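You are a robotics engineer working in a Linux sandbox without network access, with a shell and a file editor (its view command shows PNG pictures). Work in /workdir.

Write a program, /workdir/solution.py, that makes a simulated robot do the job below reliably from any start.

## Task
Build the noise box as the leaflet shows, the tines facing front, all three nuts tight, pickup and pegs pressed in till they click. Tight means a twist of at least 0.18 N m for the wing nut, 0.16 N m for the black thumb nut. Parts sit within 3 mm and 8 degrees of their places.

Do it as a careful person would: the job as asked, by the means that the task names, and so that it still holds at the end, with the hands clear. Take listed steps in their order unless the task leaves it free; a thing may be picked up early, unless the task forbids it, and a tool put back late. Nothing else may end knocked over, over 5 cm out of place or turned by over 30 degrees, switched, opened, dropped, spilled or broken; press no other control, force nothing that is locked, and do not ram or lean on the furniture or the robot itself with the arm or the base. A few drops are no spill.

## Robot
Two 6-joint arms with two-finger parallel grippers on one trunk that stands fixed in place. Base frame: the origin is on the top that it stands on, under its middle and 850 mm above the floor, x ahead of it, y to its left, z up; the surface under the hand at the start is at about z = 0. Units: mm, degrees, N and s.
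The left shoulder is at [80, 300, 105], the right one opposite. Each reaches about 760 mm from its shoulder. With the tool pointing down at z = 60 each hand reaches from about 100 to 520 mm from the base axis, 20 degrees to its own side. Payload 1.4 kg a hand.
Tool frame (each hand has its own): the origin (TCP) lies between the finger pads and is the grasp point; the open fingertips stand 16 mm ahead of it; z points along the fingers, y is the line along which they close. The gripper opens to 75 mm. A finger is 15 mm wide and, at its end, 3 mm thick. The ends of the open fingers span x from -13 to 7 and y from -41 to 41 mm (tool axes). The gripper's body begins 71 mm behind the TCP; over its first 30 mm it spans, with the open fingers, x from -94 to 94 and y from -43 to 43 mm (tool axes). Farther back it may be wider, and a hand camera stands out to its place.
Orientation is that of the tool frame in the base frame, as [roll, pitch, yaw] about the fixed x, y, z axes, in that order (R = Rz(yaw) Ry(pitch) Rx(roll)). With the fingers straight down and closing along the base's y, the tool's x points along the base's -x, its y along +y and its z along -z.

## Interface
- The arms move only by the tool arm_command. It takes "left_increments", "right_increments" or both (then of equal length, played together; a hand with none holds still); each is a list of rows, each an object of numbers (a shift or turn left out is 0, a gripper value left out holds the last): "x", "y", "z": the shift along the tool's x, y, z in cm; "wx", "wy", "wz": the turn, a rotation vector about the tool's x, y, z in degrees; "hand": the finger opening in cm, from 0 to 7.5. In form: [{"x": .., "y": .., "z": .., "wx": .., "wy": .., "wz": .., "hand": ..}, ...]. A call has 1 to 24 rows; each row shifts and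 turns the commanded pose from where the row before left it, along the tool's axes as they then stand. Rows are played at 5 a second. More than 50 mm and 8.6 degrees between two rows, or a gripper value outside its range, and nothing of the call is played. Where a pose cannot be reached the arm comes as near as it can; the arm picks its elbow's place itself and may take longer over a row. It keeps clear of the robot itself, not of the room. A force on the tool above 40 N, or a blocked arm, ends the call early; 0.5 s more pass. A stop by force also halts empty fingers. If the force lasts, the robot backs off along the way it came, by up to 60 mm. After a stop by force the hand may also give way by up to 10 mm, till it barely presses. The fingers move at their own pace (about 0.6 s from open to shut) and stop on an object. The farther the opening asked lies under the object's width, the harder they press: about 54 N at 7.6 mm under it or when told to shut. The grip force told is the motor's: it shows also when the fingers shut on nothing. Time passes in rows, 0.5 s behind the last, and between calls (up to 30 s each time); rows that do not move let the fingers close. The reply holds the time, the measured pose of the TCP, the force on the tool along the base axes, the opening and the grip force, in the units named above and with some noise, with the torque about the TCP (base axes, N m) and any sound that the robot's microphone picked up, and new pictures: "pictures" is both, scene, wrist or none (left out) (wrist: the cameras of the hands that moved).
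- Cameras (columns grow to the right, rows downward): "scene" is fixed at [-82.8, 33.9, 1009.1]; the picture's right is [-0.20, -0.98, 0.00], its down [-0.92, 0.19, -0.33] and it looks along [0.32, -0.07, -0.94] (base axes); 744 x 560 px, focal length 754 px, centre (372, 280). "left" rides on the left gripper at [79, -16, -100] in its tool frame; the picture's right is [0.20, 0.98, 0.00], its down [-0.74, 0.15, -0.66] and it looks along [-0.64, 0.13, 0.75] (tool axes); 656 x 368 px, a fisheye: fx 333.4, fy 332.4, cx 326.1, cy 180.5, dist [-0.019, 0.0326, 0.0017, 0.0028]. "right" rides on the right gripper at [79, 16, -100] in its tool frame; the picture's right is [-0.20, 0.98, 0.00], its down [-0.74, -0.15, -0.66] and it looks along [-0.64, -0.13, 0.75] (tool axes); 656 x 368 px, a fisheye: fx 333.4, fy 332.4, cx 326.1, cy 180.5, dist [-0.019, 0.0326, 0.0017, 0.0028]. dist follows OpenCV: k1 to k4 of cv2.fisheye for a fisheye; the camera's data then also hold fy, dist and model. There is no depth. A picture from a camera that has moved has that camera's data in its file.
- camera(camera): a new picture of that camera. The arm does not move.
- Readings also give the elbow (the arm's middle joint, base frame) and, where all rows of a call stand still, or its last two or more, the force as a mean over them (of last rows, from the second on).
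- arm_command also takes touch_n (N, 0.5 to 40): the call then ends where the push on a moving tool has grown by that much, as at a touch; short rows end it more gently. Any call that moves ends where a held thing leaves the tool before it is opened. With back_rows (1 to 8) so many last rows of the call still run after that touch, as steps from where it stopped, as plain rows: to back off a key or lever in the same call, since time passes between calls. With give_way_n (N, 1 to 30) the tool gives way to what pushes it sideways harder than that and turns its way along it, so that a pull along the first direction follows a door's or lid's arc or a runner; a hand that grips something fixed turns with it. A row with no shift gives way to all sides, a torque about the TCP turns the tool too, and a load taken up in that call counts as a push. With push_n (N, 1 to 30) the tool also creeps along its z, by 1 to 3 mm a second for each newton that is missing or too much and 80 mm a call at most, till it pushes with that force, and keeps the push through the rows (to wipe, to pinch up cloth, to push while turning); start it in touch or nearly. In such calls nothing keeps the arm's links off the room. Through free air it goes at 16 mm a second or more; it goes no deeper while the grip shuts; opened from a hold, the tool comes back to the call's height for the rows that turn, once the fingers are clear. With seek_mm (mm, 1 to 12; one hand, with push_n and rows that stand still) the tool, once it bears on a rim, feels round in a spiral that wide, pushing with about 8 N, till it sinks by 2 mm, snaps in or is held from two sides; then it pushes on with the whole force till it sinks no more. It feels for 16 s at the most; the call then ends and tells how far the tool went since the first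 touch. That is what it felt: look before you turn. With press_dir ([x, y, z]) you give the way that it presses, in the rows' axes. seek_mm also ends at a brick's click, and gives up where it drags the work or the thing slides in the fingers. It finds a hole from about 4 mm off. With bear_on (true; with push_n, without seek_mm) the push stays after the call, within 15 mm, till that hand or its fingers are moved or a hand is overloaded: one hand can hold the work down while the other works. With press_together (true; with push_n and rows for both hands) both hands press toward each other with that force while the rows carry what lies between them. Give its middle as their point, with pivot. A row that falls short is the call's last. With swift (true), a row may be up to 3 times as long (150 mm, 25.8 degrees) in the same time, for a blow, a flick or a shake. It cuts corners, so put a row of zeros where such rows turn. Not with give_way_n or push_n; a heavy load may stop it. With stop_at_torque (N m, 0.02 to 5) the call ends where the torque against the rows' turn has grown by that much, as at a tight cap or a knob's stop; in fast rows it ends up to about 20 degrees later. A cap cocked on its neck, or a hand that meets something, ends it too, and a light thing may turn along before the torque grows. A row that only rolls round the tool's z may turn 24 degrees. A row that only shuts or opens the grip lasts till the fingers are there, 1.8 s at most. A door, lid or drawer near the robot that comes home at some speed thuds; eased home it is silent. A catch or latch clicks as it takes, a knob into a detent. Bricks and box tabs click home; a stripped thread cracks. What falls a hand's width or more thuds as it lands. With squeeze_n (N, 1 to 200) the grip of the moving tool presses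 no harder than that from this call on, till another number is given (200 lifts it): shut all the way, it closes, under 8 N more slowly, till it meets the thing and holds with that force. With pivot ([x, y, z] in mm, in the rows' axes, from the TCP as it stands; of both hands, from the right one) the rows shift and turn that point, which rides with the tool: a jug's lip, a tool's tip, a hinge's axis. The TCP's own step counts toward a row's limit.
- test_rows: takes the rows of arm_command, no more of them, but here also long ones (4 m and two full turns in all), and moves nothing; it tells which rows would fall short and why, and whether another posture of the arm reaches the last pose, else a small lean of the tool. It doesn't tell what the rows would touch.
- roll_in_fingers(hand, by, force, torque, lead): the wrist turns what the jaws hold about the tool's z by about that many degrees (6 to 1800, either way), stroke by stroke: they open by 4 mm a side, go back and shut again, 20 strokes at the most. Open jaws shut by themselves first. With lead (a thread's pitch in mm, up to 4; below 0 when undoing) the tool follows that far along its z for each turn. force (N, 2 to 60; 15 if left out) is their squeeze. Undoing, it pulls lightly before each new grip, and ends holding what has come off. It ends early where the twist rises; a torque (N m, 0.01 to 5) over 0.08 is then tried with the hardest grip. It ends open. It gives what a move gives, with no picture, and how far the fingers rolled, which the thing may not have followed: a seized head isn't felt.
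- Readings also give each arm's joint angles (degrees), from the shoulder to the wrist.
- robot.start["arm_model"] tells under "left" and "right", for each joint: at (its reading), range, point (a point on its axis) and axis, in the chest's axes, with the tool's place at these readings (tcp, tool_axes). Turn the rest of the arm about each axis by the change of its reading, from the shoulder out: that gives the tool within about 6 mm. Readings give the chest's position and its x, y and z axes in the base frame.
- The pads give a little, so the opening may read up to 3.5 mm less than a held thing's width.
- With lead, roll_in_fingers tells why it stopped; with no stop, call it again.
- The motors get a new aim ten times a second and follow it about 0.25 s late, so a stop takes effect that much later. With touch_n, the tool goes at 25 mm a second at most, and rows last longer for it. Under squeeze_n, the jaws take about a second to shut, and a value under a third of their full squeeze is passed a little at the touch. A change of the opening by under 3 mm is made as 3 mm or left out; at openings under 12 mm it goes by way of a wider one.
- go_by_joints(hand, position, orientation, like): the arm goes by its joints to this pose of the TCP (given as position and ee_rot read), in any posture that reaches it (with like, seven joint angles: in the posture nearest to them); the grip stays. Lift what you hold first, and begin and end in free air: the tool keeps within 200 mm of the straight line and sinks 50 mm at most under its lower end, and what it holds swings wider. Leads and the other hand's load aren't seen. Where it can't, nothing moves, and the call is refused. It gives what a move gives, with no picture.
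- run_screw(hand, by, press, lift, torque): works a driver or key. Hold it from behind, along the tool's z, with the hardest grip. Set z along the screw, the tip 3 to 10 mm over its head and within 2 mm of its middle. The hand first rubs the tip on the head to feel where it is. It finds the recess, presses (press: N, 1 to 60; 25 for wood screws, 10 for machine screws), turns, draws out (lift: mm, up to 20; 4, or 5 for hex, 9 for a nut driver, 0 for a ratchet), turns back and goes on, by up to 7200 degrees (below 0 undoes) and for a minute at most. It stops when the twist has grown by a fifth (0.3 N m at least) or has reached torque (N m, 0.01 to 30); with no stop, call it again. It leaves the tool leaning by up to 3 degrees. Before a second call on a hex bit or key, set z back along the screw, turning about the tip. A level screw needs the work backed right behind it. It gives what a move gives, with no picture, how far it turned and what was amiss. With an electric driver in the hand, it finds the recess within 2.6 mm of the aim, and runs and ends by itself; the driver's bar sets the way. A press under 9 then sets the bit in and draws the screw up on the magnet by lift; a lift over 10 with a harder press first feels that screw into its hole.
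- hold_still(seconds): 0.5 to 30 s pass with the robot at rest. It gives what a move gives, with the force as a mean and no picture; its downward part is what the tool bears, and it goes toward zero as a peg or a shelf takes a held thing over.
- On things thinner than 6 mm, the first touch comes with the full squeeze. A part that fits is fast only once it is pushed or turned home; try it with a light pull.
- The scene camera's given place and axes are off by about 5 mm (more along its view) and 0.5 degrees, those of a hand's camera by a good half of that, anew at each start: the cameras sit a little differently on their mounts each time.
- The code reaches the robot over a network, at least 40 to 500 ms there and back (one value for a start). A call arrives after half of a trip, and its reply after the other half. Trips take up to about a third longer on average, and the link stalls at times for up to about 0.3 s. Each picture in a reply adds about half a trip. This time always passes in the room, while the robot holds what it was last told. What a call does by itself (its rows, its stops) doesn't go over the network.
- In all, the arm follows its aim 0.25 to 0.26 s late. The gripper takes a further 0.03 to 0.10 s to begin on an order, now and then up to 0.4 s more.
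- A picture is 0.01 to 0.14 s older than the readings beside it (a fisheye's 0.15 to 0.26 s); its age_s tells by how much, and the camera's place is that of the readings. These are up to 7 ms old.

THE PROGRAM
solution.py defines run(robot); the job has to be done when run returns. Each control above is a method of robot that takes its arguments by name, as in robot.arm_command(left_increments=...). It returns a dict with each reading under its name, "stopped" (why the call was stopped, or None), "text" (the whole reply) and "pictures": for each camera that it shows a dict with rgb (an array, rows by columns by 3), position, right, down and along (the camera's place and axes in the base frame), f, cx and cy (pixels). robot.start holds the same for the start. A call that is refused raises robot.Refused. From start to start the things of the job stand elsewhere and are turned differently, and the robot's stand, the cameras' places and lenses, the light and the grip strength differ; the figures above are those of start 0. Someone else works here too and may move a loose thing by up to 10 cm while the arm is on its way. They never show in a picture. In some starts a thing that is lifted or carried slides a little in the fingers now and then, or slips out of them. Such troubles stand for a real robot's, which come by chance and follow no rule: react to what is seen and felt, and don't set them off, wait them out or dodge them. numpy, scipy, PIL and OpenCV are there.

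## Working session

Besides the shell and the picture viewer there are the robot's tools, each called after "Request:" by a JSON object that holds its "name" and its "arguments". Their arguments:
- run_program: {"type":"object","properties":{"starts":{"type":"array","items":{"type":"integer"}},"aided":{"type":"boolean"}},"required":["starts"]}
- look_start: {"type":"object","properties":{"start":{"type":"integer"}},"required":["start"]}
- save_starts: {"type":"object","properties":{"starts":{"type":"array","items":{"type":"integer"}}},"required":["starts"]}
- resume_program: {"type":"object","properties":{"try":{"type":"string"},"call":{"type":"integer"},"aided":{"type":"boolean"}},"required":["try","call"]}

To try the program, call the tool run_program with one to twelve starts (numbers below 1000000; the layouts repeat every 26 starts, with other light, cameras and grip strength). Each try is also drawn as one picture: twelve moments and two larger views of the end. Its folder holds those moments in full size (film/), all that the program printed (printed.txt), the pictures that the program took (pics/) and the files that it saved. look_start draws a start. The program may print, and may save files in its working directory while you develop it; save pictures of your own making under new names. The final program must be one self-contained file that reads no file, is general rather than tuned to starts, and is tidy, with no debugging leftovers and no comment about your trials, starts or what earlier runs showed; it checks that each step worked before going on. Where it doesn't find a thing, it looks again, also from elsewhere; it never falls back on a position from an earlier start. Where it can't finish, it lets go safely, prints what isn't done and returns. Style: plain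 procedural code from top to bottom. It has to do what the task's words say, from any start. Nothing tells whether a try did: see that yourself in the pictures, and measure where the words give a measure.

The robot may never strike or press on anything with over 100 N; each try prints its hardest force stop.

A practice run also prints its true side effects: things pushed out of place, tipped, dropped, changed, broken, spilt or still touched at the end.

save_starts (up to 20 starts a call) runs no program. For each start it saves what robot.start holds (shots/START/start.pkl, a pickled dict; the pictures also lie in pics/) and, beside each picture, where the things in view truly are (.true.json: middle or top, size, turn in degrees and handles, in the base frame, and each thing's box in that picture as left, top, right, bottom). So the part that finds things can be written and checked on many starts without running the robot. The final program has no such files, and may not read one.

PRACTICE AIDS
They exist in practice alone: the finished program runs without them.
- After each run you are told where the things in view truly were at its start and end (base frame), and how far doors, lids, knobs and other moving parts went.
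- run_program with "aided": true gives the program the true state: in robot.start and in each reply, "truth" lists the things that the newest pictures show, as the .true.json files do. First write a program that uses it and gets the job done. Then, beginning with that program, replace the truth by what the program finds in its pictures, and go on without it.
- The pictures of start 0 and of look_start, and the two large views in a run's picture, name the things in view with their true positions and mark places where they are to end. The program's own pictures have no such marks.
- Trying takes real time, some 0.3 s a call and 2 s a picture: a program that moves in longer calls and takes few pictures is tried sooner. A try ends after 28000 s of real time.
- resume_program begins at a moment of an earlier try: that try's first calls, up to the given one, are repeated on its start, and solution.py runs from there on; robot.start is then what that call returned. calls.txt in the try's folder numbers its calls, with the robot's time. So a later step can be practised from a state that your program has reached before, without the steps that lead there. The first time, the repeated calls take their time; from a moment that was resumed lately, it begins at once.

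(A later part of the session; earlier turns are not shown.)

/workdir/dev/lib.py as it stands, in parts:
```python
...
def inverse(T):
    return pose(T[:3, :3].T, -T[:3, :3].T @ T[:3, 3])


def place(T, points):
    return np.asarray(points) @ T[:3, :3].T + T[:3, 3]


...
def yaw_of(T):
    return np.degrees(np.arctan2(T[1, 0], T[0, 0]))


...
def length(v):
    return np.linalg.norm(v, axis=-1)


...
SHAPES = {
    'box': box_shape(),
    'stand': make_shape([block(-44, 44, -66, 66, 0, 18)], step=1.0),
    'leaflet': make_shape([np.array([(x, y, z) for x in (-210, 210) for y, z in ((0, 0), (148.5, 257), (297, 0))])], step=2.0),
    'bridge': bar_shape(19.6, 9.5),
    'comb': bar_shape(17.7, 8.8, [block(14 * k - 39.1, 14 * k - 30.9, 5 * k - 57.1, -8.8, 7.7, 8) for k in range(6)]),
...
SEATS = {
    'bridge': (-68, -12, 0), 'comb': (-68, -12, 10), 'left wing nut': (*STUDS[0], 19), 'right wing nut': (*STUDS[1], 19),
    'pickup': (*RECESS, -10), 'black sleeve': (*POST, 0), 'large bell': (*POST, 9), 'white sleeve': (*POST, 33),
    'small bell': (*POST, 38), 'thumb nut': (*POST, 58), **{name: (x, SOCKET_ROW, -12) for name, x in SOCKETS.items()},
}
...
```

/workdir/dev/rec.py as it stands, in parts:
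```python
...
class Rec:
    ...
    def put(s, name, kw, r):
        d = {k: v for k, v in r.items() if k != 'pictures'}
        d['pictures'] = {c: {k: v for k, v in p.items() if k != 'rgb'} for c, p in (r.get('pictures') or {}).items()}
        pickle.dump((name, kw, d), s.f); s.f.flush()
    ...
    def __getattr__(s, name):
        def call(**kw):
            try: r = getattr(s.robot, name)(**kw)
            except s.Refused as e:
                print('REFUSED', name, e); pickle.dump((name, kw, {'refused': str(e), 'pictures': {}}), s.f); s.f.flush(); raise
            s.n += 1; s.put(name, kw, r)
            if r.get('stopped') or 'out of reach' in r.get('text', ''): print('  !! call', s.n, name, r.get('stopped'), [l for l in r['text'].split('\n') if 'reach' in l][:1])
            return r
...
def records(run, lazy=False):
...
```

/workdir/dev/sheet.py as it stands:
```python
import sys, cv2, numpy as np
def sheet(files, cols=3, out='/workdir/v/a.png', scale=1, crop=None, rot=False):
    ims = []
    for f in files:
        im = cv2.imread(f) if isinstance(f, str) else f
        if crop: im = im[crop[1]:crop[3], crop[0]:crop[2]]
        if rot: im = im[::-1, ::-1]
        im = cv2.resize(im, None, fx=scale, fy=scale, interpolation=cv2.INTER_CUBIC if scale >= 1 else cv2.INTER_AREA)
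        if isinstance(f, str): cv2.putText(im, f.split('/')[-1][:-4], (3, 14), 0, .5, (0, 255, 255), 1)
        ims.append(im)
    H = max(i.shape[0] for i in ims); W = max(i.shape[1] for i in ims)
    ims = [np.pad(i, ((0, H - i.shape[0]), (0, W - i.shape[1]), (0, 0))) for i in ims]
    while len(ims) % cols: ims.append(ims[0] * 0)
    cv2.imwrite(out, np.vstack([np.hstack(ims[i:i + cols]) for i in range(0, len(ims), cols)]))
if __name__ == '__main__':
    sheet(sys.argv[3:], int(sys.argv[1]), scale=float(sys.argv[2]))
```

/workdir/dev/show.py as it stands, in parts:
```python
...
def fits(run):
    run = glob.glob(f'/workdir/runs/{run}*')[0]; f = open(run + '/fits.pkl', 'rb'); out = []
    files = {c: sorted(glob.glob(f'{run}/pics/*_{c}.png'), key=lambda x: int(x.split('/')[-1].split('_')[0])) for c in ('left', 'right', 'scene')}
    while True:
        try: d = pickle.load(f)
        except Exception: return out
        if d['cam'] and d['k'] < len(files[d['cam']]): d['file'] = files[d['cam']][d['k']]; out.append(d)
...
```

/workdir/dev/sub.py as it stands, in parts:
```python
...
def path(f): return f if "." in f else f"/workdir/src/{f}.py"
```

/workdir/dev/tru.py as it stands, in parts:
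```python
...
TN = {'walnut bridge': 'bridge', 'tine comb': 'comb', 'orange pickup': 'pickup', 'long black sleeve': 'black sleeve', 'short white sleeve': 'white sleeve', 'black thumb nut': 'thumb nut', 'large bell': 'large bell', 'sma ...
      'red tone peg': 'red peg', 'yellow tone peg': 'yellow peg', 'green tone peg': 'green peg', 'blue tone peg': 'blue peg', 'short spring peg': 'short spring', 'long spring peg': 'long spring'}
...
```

```bash
cd /workdir/runs; sed -i "s/if r.get('stopped') or 'out of reach' in r.get('text', ''): print/if (r.get('stopped') and 'torque grew' not in r['stopped']) or 'out of reach' in r.get('text', ''): print/" ../dev/rec.py; sed -n '/before small bell/,$p' 026_start11/log.txt | cut -c1-170 | head -42
```

```text
[515 1205s] STATE 515 before small bell
[515 1205s] PLAN small bell ('right', 'tilt 8')
[518 1215s]  travel right True [248.8 -270.4 75.3]
[519 1215s]   notice 
[519 1215s]   see small bell True 0.96/1.81 168 [0.5 -0.0 -0.9 0.1 0.3 0.0]
[521 1218s]   see box True 0.92/1.57 116 [-0.0 -0.1 -0.0 -0.2 0.0 0.0]
[521 1218s]   see small bell True 0.95/1.72 167 [-0.4 0.3 0.2 0.1 0.1 0.0]
[522 1221s]  glide True [0.1 1.1 0.5 0.2 -0.3 0.0]
[523 1221s]   see box True 0.91/1.42 101 [-0.5 -0.1 0.5 -0.1 0.2 0.0]
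[523 1221s]   see small bell True 0.95/1.71 180 [0.3 -0.1 -0.1 0.0 -0.1 0.0]
[525 1225s]  settle True 2 [0.4 0.1 0.1 -0.1 -0.6 -0.0]
[526 1225s]   see box True 0.93/1.43 106 [-0.0 -0.2 -0.0 -0.1 0.1 0.1]
[526 1225s]   see small bell True 0.97/1.72 182 [-0.0 -0.3 -0.1 0.1 -0.1 0.0]
[528 1227s]   see box True 0.88/1.40 100 [-0.1 -0.1 0.2 -0.1 0.1 0.0]
[529 1229s]  glide True [-1.4 -0.3 -0.1 0.0 -0.1 0.0]
[530 1229s]   see box True 0.95/1.64 125 [-0.0 0.2 0.4 -0.1 0.1 0.1]
[530 1229s]   load True 0.95/1.75 153 [0.1 -0.1 -0.1 -0.1 0.1 0.0]  rel [111.9 175.8 -57.1 -0.3 0.1 112.3] open 42.9 F [0.4 0.3 -0.3]
[530 1229s]  turn 150
[531 1233s] STOP stopped in row 6 (right hand): the held thing left the tool; the commanded pose is now the
[532 1233s]  travel right False [232.0 -195.6 112.0]
[532 1233s] TROUBLE the small bell did not get to its place
[537 1243s]  travel right True [279.6 -294.5 350.3]
[540 1251s]  travel right True [149.0 -133.9 169.1]
[542 1252s]   see box True 0.84/1.62 278 [-0.9 2.1 0.1 0.2 0.1 -0.1]
[542 1252s]   mounted small bell False 0.35/0.42 39 z 0.0 yaw 0
[545 1262s]  travel right True [145.8 -98.3 179.5]
[546 1262s]   see box True 0.97/1.90 280 [-1.4 -2.2 0.6 -0.1 0.1 0.3]
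[546 1262s]   mounted small bell False 0.29/0.70 39 z 0.0 yaw 0
[550 1272s]  travel right True [143.1 -138.7 167.2]
[551 1272s]   see box True 0.85/1.60 305 [-0.7 2.8 0.2 0.2 0.1 -0.3]
[551 1272s]   notice 
[554 1280s]  travel right True [359.6 -278.2 150.2]
[555 1280s]   notice leaflet [467.2 -75.5 0.0] moved 7
[557 1285s]  travel right True [188.9 -277.4 97.3]
[558 1285s]   notice 
[560 1290s]  travel right True [385.4 -95.1 97.5]
[561 1290s]   see box True 0.97/1.57 133 [0.4 0.8 -0.6 -0.1 -0.1 -0.0]
[561 1290s]   notice 
[563 1297s]  travel right True [87.7 -143.8 97.8]
[564 1297s]   see box True 0.76/1.22 339 [0.3 0.9 0.0 0.1 0.1 -0.1]
[564 1297s]   notice 
[565 1302s]  travel right True [285.6 -296.8 352.3]
```

View /workdir/runs/026_start25/film.png

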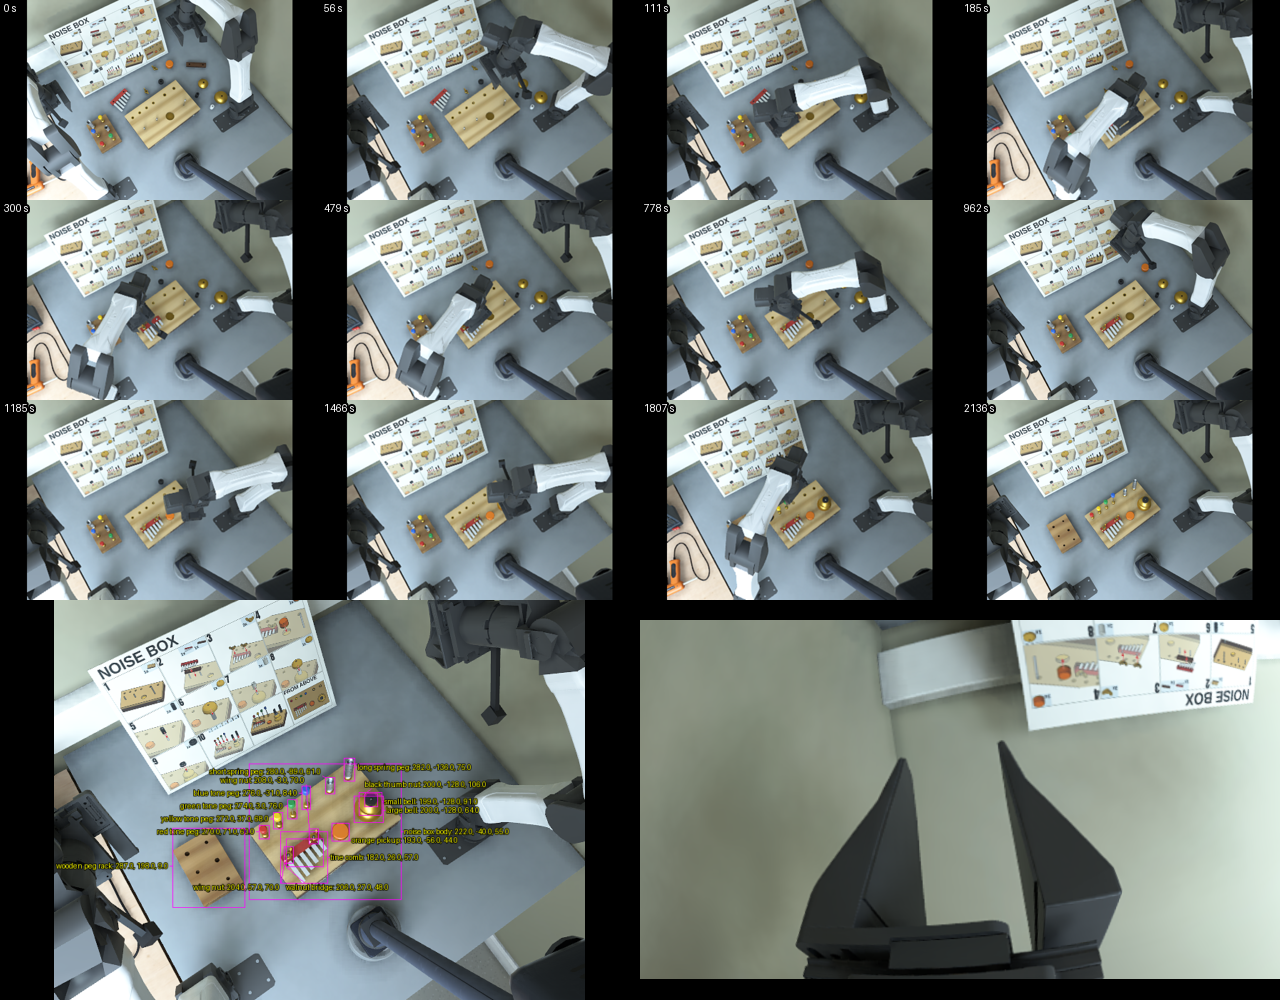

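```bash
cd /workdir/dev; cat > v1.py <<'EOF'
"""v1.py run cols width n... : the pictures taken at these calls"""
from rec import *
from sheet import sheet
import sys
R=[r for r in records(sys.argv[1]) if r[0]!='mark' and 'refused' not in r[2]]; ims=[]
for a in sys.argv[4:]:
    n,*c=a.split(':'); 
    for p in R[int(n)][2]['pictures'].values():
        im=cv2.imread(p['file'])
        if c: x,y,r=map(int,c[0].split(',')); im=im[max(y-r,0):y+r,max(x-r,0):x+r]
        w=int(sys.argv[3]); im=cv2.resize(im,(w,w*im.shape[0]//im.shape[1]),interpolation=cv2.INTER_CUBIC); cv2.putText(im,n,(3,14),0,.5,(0,255,255),1); ims.append(im)
h=max(i.shape[0] for i in ims); sheet([cv2.copyMakeBorder(i,0,h-i.shape[0],0,0,0) for i in ims],int(sys.argv[2]))
EOF
python3 v1.py 026_start11 2 656 551 555 558 561; python3 - <<'EOF'
from rec import *
R=[r for r in records('026_start11') if r[0]!='mark' and 'refused' not in r[2]]
print([t for t in R[558][2]['truth'] if 'small bell' in t['name']])
print(R[531][2]['text'][:900])
EOF
```

```text
[{'name': 'small bell', 'centre': [251.0, -186.0, 10.0], 'size': [44.0, 44.0, 20.0], 'yaw': 97.0, 'tilt': 180, 'foot_top_z': [0.0, 20.0]}]
time_s: 1232.6
left_position: [288.4, 298.9, 345.7]
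left_ee_rot: [-179.6, 50.2, -179.7]
left_wrist_force: [-0.6, -0.9, -0.5]
left_wrist_torque: [-0.03, 0.01, -0.02]
left_opening: 47.8
left_finger_force: 0.1
left_joint angles: [0.2, -25.5, 0.0, 80.4, 75.0, 90.0, 0.3]
left_elbow: [-34.1, 300.0, 343.0]
right_position: [235.9, -200.8, 111.7]
right_ee_rot: [179.3, 6.5, -168.9]
right_wrist_force: [-0.7, -2.1, -0.9]
right_wrist_torque: [0.05, -0.03, 0.06]
right_opening: 0.0
right_finger_force: 41.6
right_joint angles: [26.9, -12.1, 0.0, 117.6, 68.0, 91.1, 15.8]
right_elbow: [29.0, -315.7, 363.3]
right joints allow a turn about the tool's z of: [110.0, -150.0]
chest position: [-0.1, 0.0, 105.0]
chest axes: [[1.0, 0.0, 0.0], [0.0, 1.0, 0.0], [0.0, 0.0, 1.0]]
stopped in row 6 (right hand): the held thing left the tool; the commanded pose is now the measured one
```

View /workdir/v/a.png

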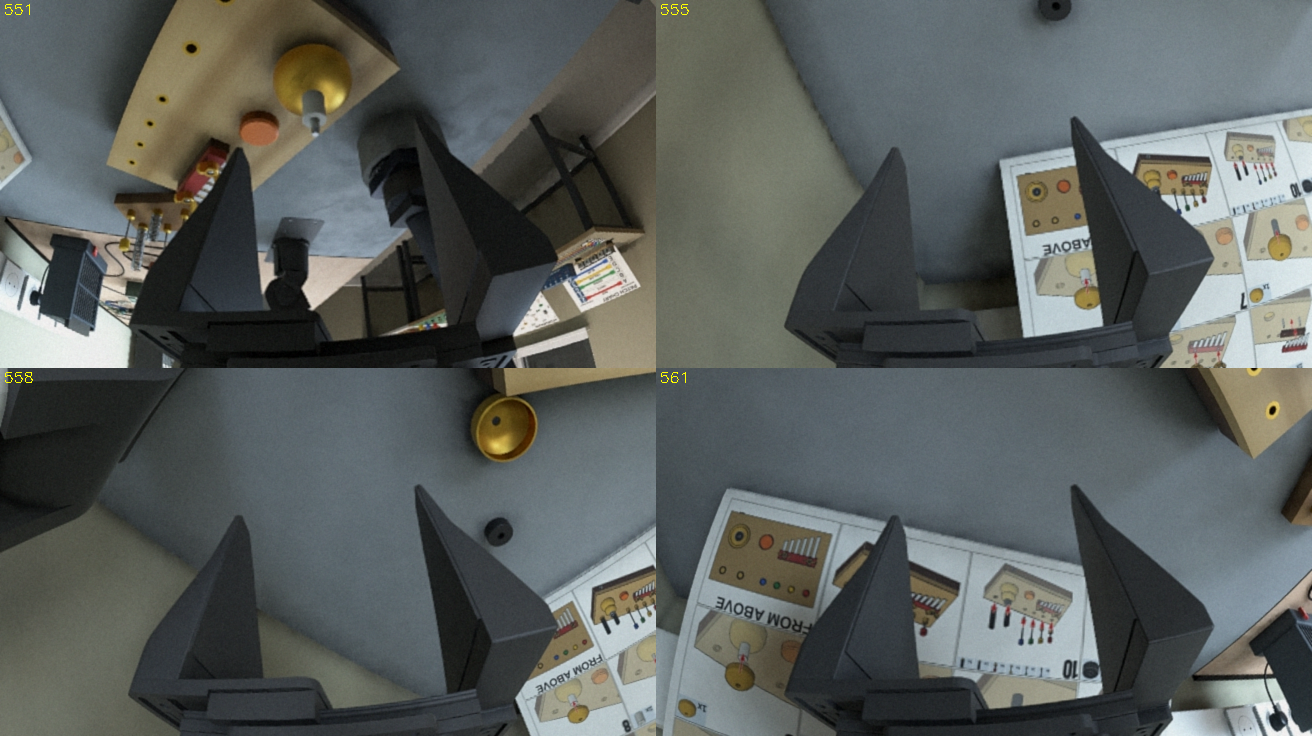

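```bash
cd /workdir/runs; for s in 6 9 11 16 17 25; do echo == $s; awk '/STATE/{p=$6" "$7" "$8} /SLID/{print p, $0} /TROUBLE/{print $0} /SOUND/ && !/snap/{print p,$0}' 026_start$s/log.txt | sed 's/ rel .*//; s/  */ /g' | cut -c1-150 | head -24; done; grep -B3 -A3 "left the tool" 024_start17/log.txt | cut -c1-170
```

```text
== 6
[94 187s] TROUBLE the bridge is not down on its seat
short spring [884 2093s] load True 0.57/1.14 52 [0.6 -0.1 0.1 -0.2 -0.7 0.0] SLID 0.73/1.35 65 [-0.4 -0.4 2.7 -0.7 -2.6 -0.1]
[911 2151s] TROUBLE the long spring is no longer in its place
[1038 2392s] TROUBLE the long spring does not go on
long spring [1064 2444s] load True 0.64/1.26 61 [0.4 0.6 -0.0 0.6 -0.5 -0.0] SLID 0.79/1.39 82 [-0.3 -0.5 2.8 2.0 -2.1 0.0]
[1073 2462s] TROUBLE the box is not seen
== 9
white sleeve [537 1373s] load True 0.65/0.65 36 [0.0 0.0 -0.0 0.1 0.0 -0.0] SLID 0.70/0.70 35 [-0.0 -0.4 -1.2 0.9 0.3 0.0]
blue peg [827 2067s] load True 0.34/0.57 37 [-0.5 0.6 0.0 0.3 0.2 -0.0] SLID 0.64/1.31 70 [-0.9 -1.7 -6.3 -2.7 0.8 -0.1]
[911 2223s] TROUBLE the blue peg does not go on
long spring [974 2353s] load True 0.63/1.20 70 [0.2 0.1 0.1 0.1 -0.1 -0.0] SLID 0.74/1.33 79 [-0.1 1.1 -0.0 -1.8 0.1 -0.0]
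== 11
bridge [59 117s] load True 0.78/0.89 127 [-0.1 -0.1 -0.0 0.0 0.1 0.1] SLID 0.78/1.25 102 [4.6 -0.5 -1.9 -1.2 2.3 -0.2]
black sleeve [446 1090s] load True 0.92/1.15 71 [0.0 -0.0 -0.0 -0.1 -0.1 0.0] SLID 0.91/1.41 59 [1.1 -0.5 -1.5 0.3 1.0 0.1]
[532 1233s] TROUBLE the small bell did not get to its place
[606 1384s] TROUBLE the small bell is not found
[675 1525s] TROUBLE the small bell is not found
[744 1666s] TROUBLE the small bell is not found
== 16
[629 1355s] TROUBLE the white sleeve does not go on
long spring [1296 2603s] load True 0.44/1.00 38 [-0.1 -0.2 0.0 -0.3 0.2 -0.0] SLID 0.72/1.19 63 [-0.2 -0.3 1.1 -1.1 0.9 0.1]
== 17
black sleeve [492 1221s] load True 0.69/0.75 58 [-0.1 0.0 0.0 0.0 0.2 0.0] SLID 0.73/1.09 56 [6.8 -1.9 -0.3 -3.5 -13.3 0.0]
[566 1339s] TROUBLE the black sleeve does not go on
[641 1464s] TROUBLE the black sleeve does not go on
large bell [703 1584s] load True 0.53/1.30 76 [-0.5 0.2 -0.2 -0.1 -0.2 -0.0] SLID 0.77/1.73 112 [0.4 -0.2 -1.6 -1.0 -2.7 -0.1]
[791 1734s] TROUBLE the white sleeve does not go on
[859 1841s] TROUBLE the white sleeve does not go on
[952 2009s] TROUBLE the white sleeve does not go on
[1024 2121s] TROUBLE the white sleeve does not go on
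== 25
[946 2055s] TROUBLE the box is not seen
[190 397s]  glide True [-1.1 -0.4 -0.1 -0.1 0.3 -0.0]
[191 397s]   see box True 0.85/1.28 212 [0.2 -0.2 0.1 -0.0 0.1 0.1]
[191 397s]   load True 0.92/1.70 131 [0.2 0.2 0.0 0.3 -0.2 0.0] rel [63.5 -178.9 -27.7 0.5 -0.3 0.2] open 54.9 F [0.3 0.0 -0.7]
[192 400s] STOP stopped in row 5 (right hand): the held thing left the tool; the commanded pose is now the
[193 401s]  travel right False [244.9 -192.7 118.0]
[193 401s] TROUBLE the large bell did not get to its place
[198 412s]  travel right True [298.1 -289.3 369.2]
```

```bash
cd /workdir/runs; sed -n '/before black sleeve/,$p' 026_start17/log.txt | grep -v "see box" | sed 's/  */ /g; s/ open.* F/ F/' | cut -c1-150 | sed -n '12,50p'; echo; sed -n '/before white sleeve/,$p' 026_start17/log.txt | grep -v "see box" | sed 's/  */ /g; s/ open.* F/ F/' | cut -c1-150 | sed -n '2,36p'
```

```text
[481 1199s] settle True 1 [-0.7 -0.1 -0.6 -0.1 0.7 0.2]
[482 1199s] see black sleeve True 0.80/1.36 81 [-0.4 0.7 2.6 -0.1 0.1 -0.0]
[483 1202s] settle True 1 [-0.6 -0.4 0.4 -0.0 0.5 0.0]
[484 1202s] see black sleeve True 0.82/1.38 84 [-0.1 0.3 2.1 -0.0 0.1 -0.0]
[487 1207s] glide True [-1.9 -0.6 -1.0 -0.2 0.6 -0.1]
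[488 1207s] load True 0.81/1.33 67 [0.1 0.4 -0.0 0.1 0.2 0.0] rel [128.5 18.1 -13.5 0.7 0.1 105.3] F [0.1 -0.5 -1.0]
[488 1207s] turn 300
[491 1221s] travel right True [163.8 -101.0 149.7]
[492 1221s] load True 0.69/0.75 58 [-0.1 0.0 0.0 0.0 0.2 0.0] SLID 0.73/1.09 56 [6.8 -1.9 -0.3 -3.5 -13.3 0.0] rel [10.2 -3.6 75.1 -3.6 -14.4 -0.2] F 
[495 1229s] settle True 3 [-0.3 0.2 -0.5 -0.2 -0.5 2.2]
[496 1229s] load True 0.66/1.12 51 [-0.0 0.0 0.0 0.0 0.1 0.0] rel [-0.6 0.2 76.8 -3.8 0.5 -2.0] F [0.2 -0.4 -0.8]
[497 1232s] settle True 1 [0.0 0.3 0.6 -0.1 -0.3 2.7]
[498 1232s] load True 0.66/1.19 51 [-0.0 0.0 -0.0 0.0 0.1 0.0] rel [0.9 0.3 70.9 -2.3 0.1 -2.5] F [-0.8 -0.5 1.9]
[501 1238s] settle True 3 [0.1 -0.0 -0.2 -0.3 0.1 2.6]
[502 1238s] load True 0.69/1.19 53 [-0.0 0.0 0.0 0.0 0.1 0.0] rel [0.1 0.2 72.0 -2.4 0.7 -2.6] F [-0.3 -0.1 -0.4]
[503 1241s] dip 15.0 True
[504 1241s] load True 0.69/1.13 53 [0.1 -0.0 -0.1 0.0 0.2 0.0] rel [-4.4 2.0 61.5 3.0 2.0 -3.1] F [0.4 -1.0 1.1]
[505 1245s] dip -12.5 True
[506 1245s] load True 0.73/1.17 56 [-0.0 0.0 -0.0 0.0 0.2 0.0] rel [-4.4 2.4 73.5 -1.6 2.0 -3.0] F [1.2 1.1 0.5]
[507 1248s] settle True 1 [0.3 0.7 -1.0 0.1 0.1 1.9]
[508 1248s] load True 0.64/1.06 49 [-0.1 0.0 0.0 0.0 0.1 -0.0] rel [1.5 0.0 76.0 -3.3 0.6 -1.6] F [0.5 0.8 -0.2]
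[513 1258s] settle True 5 [-0.5 0.1 -0.5 0.2 -0.7 1.6]
[514 1258s] load True 0.66/1.12 50 [-0.0 0.0 -0.0 0.0 0.1 0.0] rel [-0.2 0.7 72.2 -2.1 -0.3 -1.6] F [-0.1 0.6 -0.1]
[516 1262s] settle True 2 [0.1 0.1 0.1 0.1 -0.4 2.0]
[517 1262s] load True 0.71/1.20 54 [-0.0 0.0 -0.0 0.0 0.1 0.0] rel [0.3 0.1 71.7 -2.2 0.1 -1.9] F [-1.3 1.4 0.2]
[518 1266s] dip 14.7 True
[519 1266s] load True 0.64/1.00 49 [0.0 -0.0 -0.0 0.0 0.1 0.0] rel [-4.6 0.6 62.5 3.4 1.7 -1.9] F [1.7 -0.5 0.7]
[520 1269s] dip -11.5 True
[521 1269s] load True 0.67/1.06 51 [-0.0 0.0 -0.0 0.0 0.0 0.0] rel [-4.5 1.3 73.9 -0.9 1.9 -2.0] F [0.9 0.4 -0.5]
[522 1271s] settle True 1 [-0.9 0.5 -2.4 0.3 -0.2 1.1]
[523 1271s] load True 0.70/1.14 53 [-0.0 0.0 0.0 -0.0 0.0 0.0] rel [-1.1 1.6 78.0 -3.0 0.2 -1.0] F [-0.3 -0.6 -0.6]
[525 1276s] settle True 2 [-0.3 -0.1 0.7 -0.5 -0.5 2.7]
[526 1276s] load True 0.67/1.14 51 [-0.0 0.0 0.0 0.0 0.0 0.0] rel [-0.6 -0.3 71.7 -2.9 0.1 -2.5] F [-0.3 0.1 0.1]
[528 1281s] settle True 2 [-0.4 -0.1 -0.4 -0.4 -0.5 2.3]
[529 1281s] load True 0.70/1.13 53 [-0.1 0.0 0.0 0.0 0.0 -0.0] rel [-0.7 0.5 72.4 -2.6 -0.0 -2.2] F [-0.3 0.1 -0.4]
[530 1284s] dip 15.4 True
[531 1284s] load True 0.70/1.12 53 [-0.0 -0.0 -0.0 0.0 0.1 -0.0] rel [-4.7 2.2 59.5 3.0 0.7 -2.8] F [0.9 -1.5 1.2]
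[532 1288s] dip -14.5 True
[533 1288s] load True 0.67/1.18 51 [-0.0 0.0 0.0 0.0 0.0 0.0] rel [-4.8 3.2 74.2 -2.7 0.9 -3.0] F [1.3 1.4 0.3]

[719 1611s] PLAN white sleeve ('right', 'tilt 8')
[723 1626s] travel right True [239.4 -203.7 77.9]
[724 1626s] notice 
[724 1626s] see white sleeve True 0.87/1.61 67 [-0.3 2.8 4.7 0.0 -0.0 0.0]
[726 1630s] see white sleeve True 0.89/1.59 80 [-0.3 1.3 1.8 0.0 0.1 -0.0]
[727 1633s] glide True [-0.2 1.8 1.8 0.3 -0.4 -0.0]
[728 1633s] see white sleeve True 0.87/1.66 75 [0.1 1.0 0.6 0.1 0.1 -0.0]
[729 1635s] settle True 1 [-0.2 0.2 -0.3 0.1 -0.3 0.1]
[730 1635s] see white sleeve True 0.89/1.70 75 [0.2 0.6 0.8 0.0 0.0 0.0]
[733 1640s] glide True [-2.0 -1.0 -2.6 -0.3 0.7 0.0]
[734 1640s] load True 0.88/1.31 65 [0.4 -0.3 -0.1 0.2 0.2 -0.0] rel [76.6 93.2 -47.0 0.4 0.4 104.8] F [-0.1 0.4 0.2]
[734 1640s] turn 225
[736 1651s] travel right True [175.6 -102.8 144.7]
[737 1651s] load True 0.74/0.91 53 [0.1 -0.0 -0.0 -0.1 -0.0 0.0] rel [-1.0 -4.3 43.7 -0.1 0.4 -1.3] F [0.3 0.5 0.4]
[739 1656s] settle True 2 [0.7 -0.3 0.2 1.2 -0.4 -1.0]
[740 1656s] load True 0.74/0.89 53 [0.1 0.0 -0.0 -0.0 -0.0 0.0] rel [1.6 1.7 41.7 -1.3 -0.6 1.3] F [-0.5 0.0 -1.3]
[742 1660s] settle True 2 [0.7 -0.2 -0.8 0.9 -0.4 -1.0]
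[743 1660s] load True 0.76/0.89 55 [0.0 -0.0 -0.0 0.0 -0.0 0.0] rel [0.6 0.8 43.0 -1.5 -0.8 1.1] F [-1.4 0.7 -0.6]
[745 1665s] settle True 2 [-0.0 -0.2 0.0 1.3 -0.1 -1.4]
[746 1665s] load True 0.79/0.95 57 [0.0 0.0 -0.0 0.0 -0.0 0.0] rel [-0.3 -0.1 38.7 -0.8 0.3 1.3] F [-0.3 0.7 -0.3]
[747 1668s] dip 14.7 True
[748 1668s] load True 0.79/0.94 57 [0.0 -0.0 -0.0 0.0 -0.0 -0.0] rel [0.0 -0.7 35.4 1.5 1.8 1.3] F [-0.4 -1.1 12.8]
[749 1671s] dip -5.6 True
[750 1671s] load True 0.79/0.94 57 [0.0 -0.0 -0.0 0.0 -0.0 -0.0] rel [0.1 -0.0 40.1 0.4 1.0 1.5] F [0.5 -0.5 -1.0]
[752 1676s] settle True 2 [0.1 -0.0 -0.4 0.2 0.0 -0.8]
[753 1676s] load True 0.72/0.87 52 [0.0 0.0 -0.0 -0.0 -0.0 -0.0] rel [0.2 -0.2 39.2 -1.5 -0.7 0.8] F [0.3 -0.5 -0.8]
[754 1680s] dip 15.2 True
[755 1680s] load True 0.76/0.91 55 [-0.0 -0.0 -0.0 0.0 -0.0 -0.0] rel [0.6 -0.6 35.4 0.9 0.9 0.7] F [-1.1 -0.9 12.5]
[756 1682s] dip -5.6 True
[757 1682s] load True 0.76/0.94 55 [-0.0 -0.0 -0.0 -0.0 -0.0 -0.0] rel [0.4 -0.0 39.6 -0.1 0.2 0.9] F [-0.2 1.3 -0.3]
[758 1686s] settle True 1 [-0.4 -0.8 -3.1 -0.0 0.2 -1.3]
[759 1686s] load True 0.75/0.92 54 [0.0 -0.0 -0.0 -0.0 -0.0 -0.0] rel [0.1 0.3 45.2 -2.6 -1.3 1.2] F [0.6 -0.2 -0.1]
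[760 1688s] settle True 1 [-0.4 -0.1 1.1 1.2 -0.5 -1.2]
[761 1688s] load True 0.78/0.91 56 [0.0 -0.0 -0.0 -0.0 -0.0 -0.0] rel [-0.5 0.7 37.5 -0.5 -0.1 1.2] F [0.3 -0.3 1.2]
[762 1692s] dip 13.5 True
```

```bash
cd /workdir; python3 dev/show.py 026_start17 6 260 488r 492r 504r 734r 746r 748r 488 492 504 734 746 748; cp v/a.png v/b.png; cd dev; python3 v1.py 026_start17 2 656 492 746
```

```text
(no output)
```

View /workdir/v/b.png

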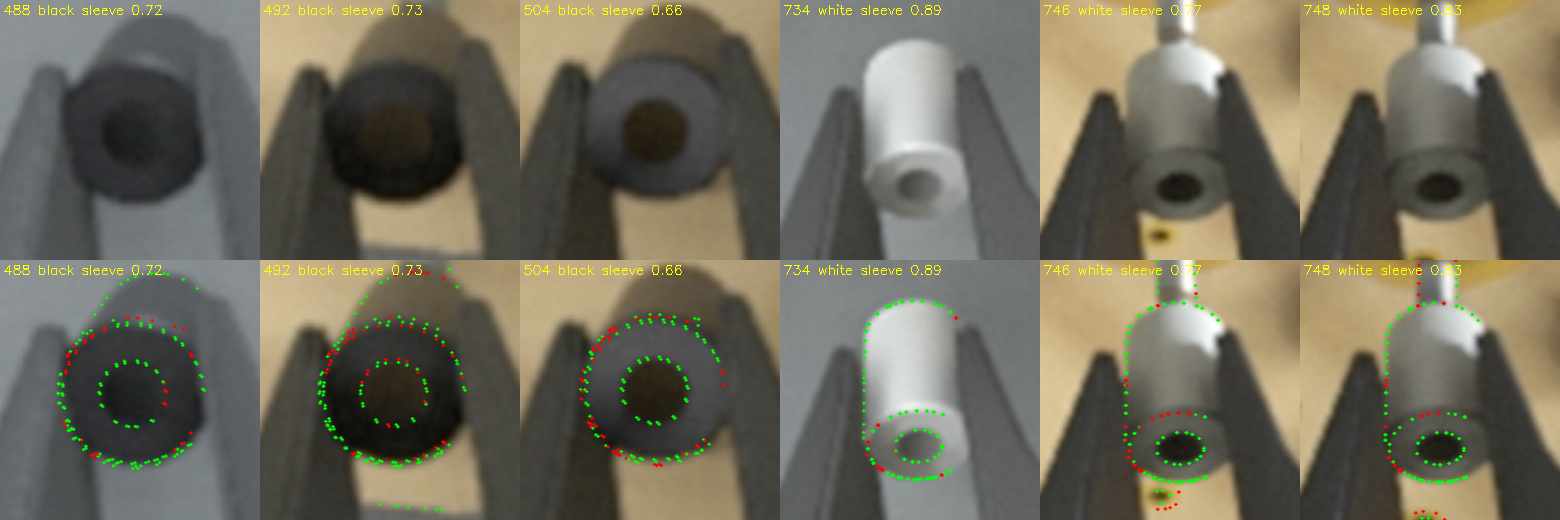

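View /workdir/v/a.png

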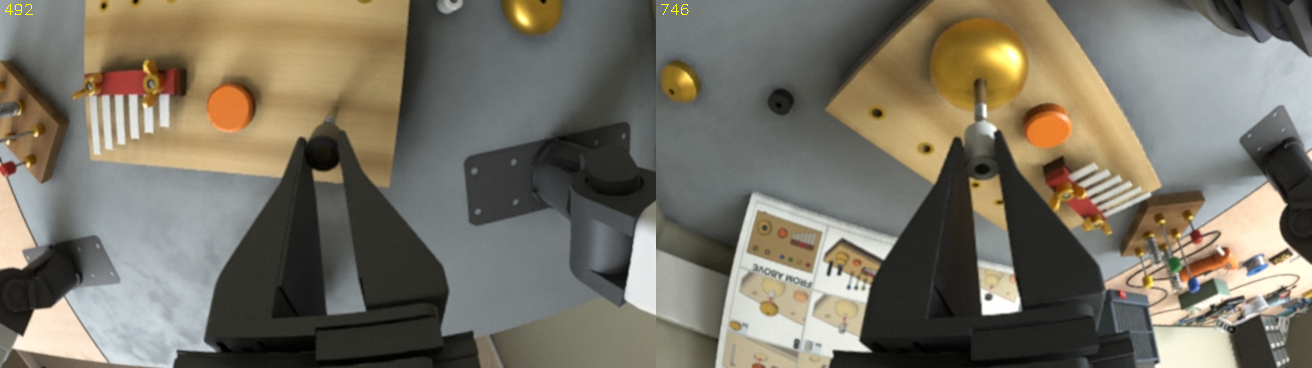

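```bash
cd /workdir/dev; cat > v2.py <<'EOF'
"""v2.py run name from to : estimated against true place of the held part, both relative to the box"""
from tru import *
from rec import records
from show import fits
import sys
run,name,a,b=sys.argv[1],sys.argv[2],int(sys.argv[3]),int(sys.argv[4])
R=[r for r in records(run) if r[0]!='mark' and 'refused' not in r[2]]; tn={v:k for k,v in TN.items()}.get(name,'wing nut')
seen=set()
for d in fits(run):
    if d['name']==name and a<=d['n']<=b and not d['quiet'] and d['n'] not in seen:
        seen.add(d['n']); T=[t for t in R[d['n']][2]['truth'] if t['name']==tn]; X=d['C']@d['pose']; pts=np.vstack(SHAPES[name]['solids']); mid=place(X,(pts.min(0)+pts.max(0))/2)
        if T:
            t=min(T,key=lambda t:length(t['centre']-mid)); B=d['layout']['box']
            print(d['n'],'held' if d['held'] else '',mid.round(1),'est-true',(mid-t['centre']).round(1),'tilt',t['tilt'],'view',(X[:3,3]-d['C'][:3,3]).round(0),'box',B[:3,3].round(1),round(yaw_of(B),1))
EOF
python3 v2.py 026_start17 "white sleeve" 720 792; grep -A2 "dip 1" ../runs/026_start17/log.txt | grep load | sed 's/.*rel//' | tail -26 | sed 's/open.* F/F/' | paste - - 
```

```text
724  [ 241.4 -198.7   15.7] est-true [17.4 12.3  4.7] tilt 0 view [   9.  -88. -159.] box [221.3 -25.7  43. ] -104.9
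726  [ 241.1 -200.2   14.1] est-true [17.1 10.8  3.1] tilt 0 view [   6.  -92. -128.] box [221.9 -25.7  43. ] -104.8
728  [ 241.3 -199.4   14.1] est-true [17.3 11.6  3.1] tilt 0 view [   7.  -92. -109.] box [221.9 -25.5  43. ] -104.8
730  [ 241.5 -200.    14.1] est-true [17.5 11.   3.1] tilt 0 view [   7.  -94. -110.] box [222.  -25.6  43. ] -104.8
734 held [ 243.5 -199.7   40. ] est-true [16.5 10.3  2. ] tilt 1 view [   9.  -94. -111.] box [222.2 -25.7  43. ] -104.9
737 held [ 177.1 -100.4  130.7] est-true [9.1 1.6 2.7] tilt 0 view [  79.   53. -111.] box [222.  -25.8  43. ] -104.8
740 held [ 170.7 -101.5  128.7] est-true [9.7 1.5 2.7] tilt 1 view [  78.   59. -108.] box [222.2 -25.9  43. ] -104.9
743 held [ 171.9 -102.   130. ] est-true [9.9 1.  2. ] tilt 2 view [  78.   59. -108.] box [222.2 -25.9  43. ] -104.9
746 held [ 173.1 -102.   125.7] est-true [9.1 2.  2.7] tilt 1 view [  78.   57. -109.] box [222.1 -25.9  43. ] -104.9
748 held [ 173.6 -100.8  122.4] est-true [9.6 2.2 2.4] tilt 2 view [  76.   52. -113.] box [222.1 -25.7  43. ] -104.9
750 held [ 172.7 -101.4  127.1] est-true [8.7 1.6 2.1] tilt 1 view [  77.   55. -111.] box [221.8 -25.7  43. ] -104.8
753 held [ 172.4 -101.8  126.2] est-true [9.4 1.2 2.2] tilt 2 view [  79.   59. -108.] box [221.7 -25.8  43. ] -104.8
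755 held [ 173.1 -100.6  122.4] est-true [9.1 2.4 2.4] tilt 1 view [  77.   53. -112.] box [222.  -25.8  43. ] -105.0
757 held [ 172.4 -101.4  126.6] est-true [8.4 1.6 2.6] tilt 0 view [  77.   56. -111.] box [221.7 -25.8  43. ] -104.9
759 held [ 171.9 -102.3  132.2] est-true [8.9 1.7 2.2] tilt 3 view [  80.   61. -106.] box [221.5 -25.8  43. ] -104.8
761 held [ 172.  -102.5  124.5] est-true [9.  1.5 2.5] tilt 1 view [  77.   57. -110.] box [221.5 -25.8  43. ] -104.8
763 held [ 172.  -102.6  110.6] est-true [10.   1.4  2.6] tilt 4 view [  74.   50. -116.] box [222.2 -25.9  43. ] -105.0
765 held [ 170.3 -103.9  128.8] est-true [9.3 1.1 2.8] tilt 1 view [  78.   59. -109.] box [221.8 -25.9  43. ] -104.9
767 held [ 172.7 -101.1  129. ] est-true [9.7 1.9 2. ] tilt 2 view [  79.   60. -107.] box [221.8 -25.9  43. ] -104.9
769 held [ 172.6 -101.1  125.9] est-true [9.6 0.9 1.9] tilt 1 view [  76.   61. -109.] box [222. -26.  43.] -104.9
771 held [ 173.3 -101.5  126. ] est-true [9.3 1.5 2. ] tilt 1 view [  76.   61. -109.] box [221.9 -26.   43. ] -104.9
773 held [ 173.9 -100.3  122.5] est-true [9.9 1.7 2.5] tilt 2 view [  74.   56. -113.] box [222.2 -25.9  43. ] -105.0
775 held [ 173.  -101.3  127.8] est-true [9.  1.7 2.8] tilt 1 view [  75.   59. -111.] box [221.8 -26.   43. ] -104.9
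778 held [ 171.7 -101.4  124.6] est-true [8.7 1.6 2.6] tilt 1 view [  76.   61. -109.] box [221.7 -26.   43. ] -104.9
780 held [ 172.4 -100.6  122.4] est-true [9.4 1.4 2.4] tilt 1 view [  75.   57. -112.] box [222.3 -26.2  43. ] -105.0
782 held [ 171.6 -101.5  128.4] est-true [8.6 1.5 2.4] tilt 1 view [  76.   60. -110.] box [221.8 -26.2  43. ] -104.9
785 held [ 172.4 -103.   130.1] est-true [9.4 1.  2.1] tilt 3 view [  78.   63. -106.] box [221.9 -26.2  43. ] -104.9
787 held [ 173.3 -103.1  125.8] est-true [9.3 0.9 1.8] tilt 2 view [  76.   62. -108.] box [221.9 -26.2  43. ] -104.9
789 held [ 173.8 -102.   122.5] est-true [9.8 2.  2.5] tilt 1 view [  75.   58. -112.] box [222.3 -26.1  43. ] -105.0
791 held [ 173.  -102.9  127.9] est-true [9.  1.1 1.9] tilt 1 view [  76.   61. -109.] box [221.9 -26.1  43. ] -104.9
 [-0.6 0.1 56.0 -4.2 -0.5 2.0] F [-1.6 0.7 0.8]	 [-0.7 -0.2 26.2 -0.1 3.5 -0.2] F [-1.1 -0.8 1.1]
 [0.0 -0.7 35.4 1.5 1.8 1.3] F [-0.4 -1.1 12.8]	 [0.6 -0.6 35.4 0.9 0.9 0.7] F [-1.1 -0.9 12.5]
 [-0.8 1.9 23.6 3.3 2.1 1.2] F [-2.1 -1.2 -0.4]	 [0.5 -1.3 35.5 1.1 1.2 3.0] F [-2.5 -2.5 12.1]
 [1.4 -0.1 35.4 0.8 0.5 2.8] F [-1.5 -2.0 13.4]	 [-0.6 -0.6 35.5 0.7 0.4 2.9] F [-1.9 -1.6 13.2]
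 [0.4 -0.6 35.8 1.6 0.5 -3.9] F [-1.7 -0.9 13.1]	 [0.3 -0.3 35.6 1.3 0.2 -1.6] F [-1.1 -1.2 12.1]
 [-0.6 2.4 23.4 3.3 0.4 -1.6] F [-0.8 -0.5 -0.2]	 [0.5 -1.4 35.7 0.7 0.1 -0.8] F [-1.7 -0.6 13.3]
 [0.8 -0.2 35.6 2.0 0.3 -0.5] F [-1.4 -1.3 11.3]	 [-0.9 -0.6 35.7 1.5 0.6 2.2] F [-1.9 -0.9 12.4]
 [-1.3 2.8 34.8 -1.6 -0.5 -0.3] F [-3.0 -3.7 12.2]	 [-1.1 1.8 34.6 -1.5 -0.6 -0.5] F [-1.4 -3.0 11.1]
 [-0.7 -2.1 24.5 -3.8 -2.2 0.6] F [-0.6 -0.6 1.3]	 [-1.0 2.3 34.6 -0.7 -0.8 -1.9] F [-1.7 -2.6 11.2]
 [-1.4 0.6 34.4 -1.7 -1.0 -0.6] F [-1.4 -3.6 12.6]	 [0.1 2.5 34.3 -0.4 -1.1 -2.2] F [-2.7 -3.5 12.5]
 [0.5 3.2 33.8 -2.1 0.6 0.5] F [-2.8 -3.3 10.8]	 [1.2 6.4 34.1 -1.9 -0.2 0.4] F [-2.7 -1.3 10.4]
 [-0.3 -2.2 20.8 -4.8 0.8 2.2] F [-2.2 -0.7 -0.8]	 [0.9 7.6 34.0 -1.7 -0.1 1.4] F [-2.0 -2.5 10.7]
 [-0.3 6.7 34.1 -1.9 0.4 0.4] F [-1.2 -2.6 9.8]	 [1.9 5.9 33.9 -1.0 -0.0 -1.6] F [-2.5 -3.2 10.2]
```

```bash
cd /workdir/dev; cat > v3.py <<'EOF'
"""height error of held parts near the box, per run"""
from tru import *
from rec import records
from show import fits
import sys,glob,os
names=list(SEATS); print('      ',' '.join(f'{n[:2]+n.split()[-1][:3]:>6}' for n in names)); ALL={}
for run in sorted(os.path.basename(r) for a in sys.argv[1:] for r in glob.glob(f'/workdir/runs/{a}*')):
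    R=[r for r in records(run+'/') if r[0]!='mark' and 'refused' not in r[2]]; E={}; seen=set()
    for d in fits(run+'/'):
        name=d['name']
        if name in SEATS and d['held'] and not d['quiet'] and d['n'] not in seen and name not in d['layout']:
            seen.add(d['n']); tn={v:k for k,v in TN.items()}.get(name,'wing nut')
            T=[t for t in R[d['n']][2]['truth'] if t['name']==tn]; X=d['C']@d['pose']; pts=np.vstack(SHAPES[name]['solids']); mid=place(X,(pts.min(0)+pts.max(0))/2)
            if T and length(place(inverse(d['layout']['box']),X[:3,3])[:2]-SEATS[name][:2])<6:
                t=min(T,key=lambda t:length(t['centre']-mid)); E.setdefault(name,[]).append(mid[2]-t['centre'][2])
    print(f'{run[9:]:>6}',' '.join(f'{np.mean(E[n][:5]):6.1f}' if n in E else '     -' for n in names))
    for n in E: ALL.setdefault(n,[]).append(np.mean(E[n][:5]))
print('  mean',' '.join(f'{np.mean(ALL[n]):6.1f}' if n in ALL else '     -' for n in names))
EOF
python3 v3.py 026 025 024 022
```

```text
        brbri  cocom  lenut  rinut  pipic  blsle  label  whsle  smbel  thnut  repeg  yepeg  grpeg  blpeg  shspr  losprTraceback (most recent call last):
  File "/workdir/dev/v3.py", line 8, in <module>
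    R=[r for r in records(run+'/') if r[0]!='mark' and 'refused' not in r[2]]; E={}; seen=set()
                  ~~~~~~~^^^^^^^^^
  File "/workdir/dev/rec.py", line 21, in records
    run = glob.glob(f'/workdir/runs/{run}*')[0]; out = []; f = open(run + '/rec.pkl', 'rb')
                                                               ~~~~^^^^^^^^^^^^^^^^^^^^^^^^
NotADirectoryError: [Errno 20] Not a directory: '/workdir/runs/022_start13/log.txt/rec.pkl'
```

```bash
cd /workdir/dev; sed -i "s|run = glob.glob(f'/workdir/runs/{run}\*')\[0\]|run = min(glob.glob(f'/workdir/runs/{run}*'), key=len)|" rec.py show.py; sed -i "s|run+'/'|run|g" v3.py; python3 v3.py 026 025 024 022
```

```text
        brbri  cocom  lenut  rinut  pipic  blsle  label  whsle  smbel  thnut  repeg  yepeg  grpeg  blpeg  shspr  lospr
    13      -      -      -      -      -   -0.2      -      -      -      -      -      -      -      -      -      -
    17      -      -      -      -      -      -      -      -      -      -      -      -      -      -      -      -
     3      -      -      -      -      -   -0.4   -0.4   -0.1    0.2   -0.1      -      -      -      -      -      -
     6      -      -      -      -      -   -1.1      -      -      -      -      -      -      -      -      -      -
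    11      -      -      -      -   -0.2   -0.6    0.1   -0.5   -0.0   -1.1    0.9      -      -      -      -      -
    17      -      -      -      -      -    0.3   -0.9      -      -      -      -      -      -      -      -      -
    25      -      -      -      -      -   -0.6      -      -      -      -      -      -      -      -      -      -
     6      -      -      -      -   -0.4   -0.8   -0.4   -0.9   -0.7   -1.5   -1.8      -      -      -      -      -
    11      -      -      -      -    0.2      -      -      -      -      -   -0.8   -1.3   -0.6      -   -1.5   -4.3
    20      -      -      -      -   -0.3      -      -      -      -      -   -0.8   -0.4   -0.1      -   -2.0   -1.9
     4      -      -      -      -   -0.2      -      -      -      -      -   -2.4   -1.1   -0.9      -    8.8   -1.7
     6      -      -      -      -   -0.1      -      -      -      -      -   -0.0   -0.3   -0.6      -   -1.2   -2.3
    11    0.9   -0.5   -1.3    0.2   -0.6    0.7   -0.4    0.9      -      -      -      -      -      -      -      -
    16   -0.1   -0.8   -0.2   -0.2   -0.6    0.3   -0.7    2.3   -0.3   -1.6   -0.2   -2.0   -1.2      -   -2.2   -2.7
    17   -0.4   -0.4    1.1    0.2   -0.6    3.1   -0.7    2.5      -      -      -      -      -      -      -      -
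    25   -0.3   -0.4   -0.3   -0.1   -0.4    0.8   -0.8    2.4   -1.2   -0.9   -0.4   -0.9   -0.2      -   -2.5   -1.6
     6   -1.0   -0.8   -0.1   -1.0   -0.3    1.0   -0.4    1.0   -1.1   -1.4   -0.2   -0.5   -0.7      -    0.8   -2.9
     9    0.5   -0.8   -0.0    1.2    0.5    1.4   -0.1    2.8    0.1   -1.2   -0.1   -0.5    0.9      -    0.5   -1.8
  mean   -0.0   -0.6   -0.1    0.0   -0.3    0.3   -0.5    1.2   -0.4   -1.1   -0.6   -0.9   -0.4      -    0.1   -2.4
```

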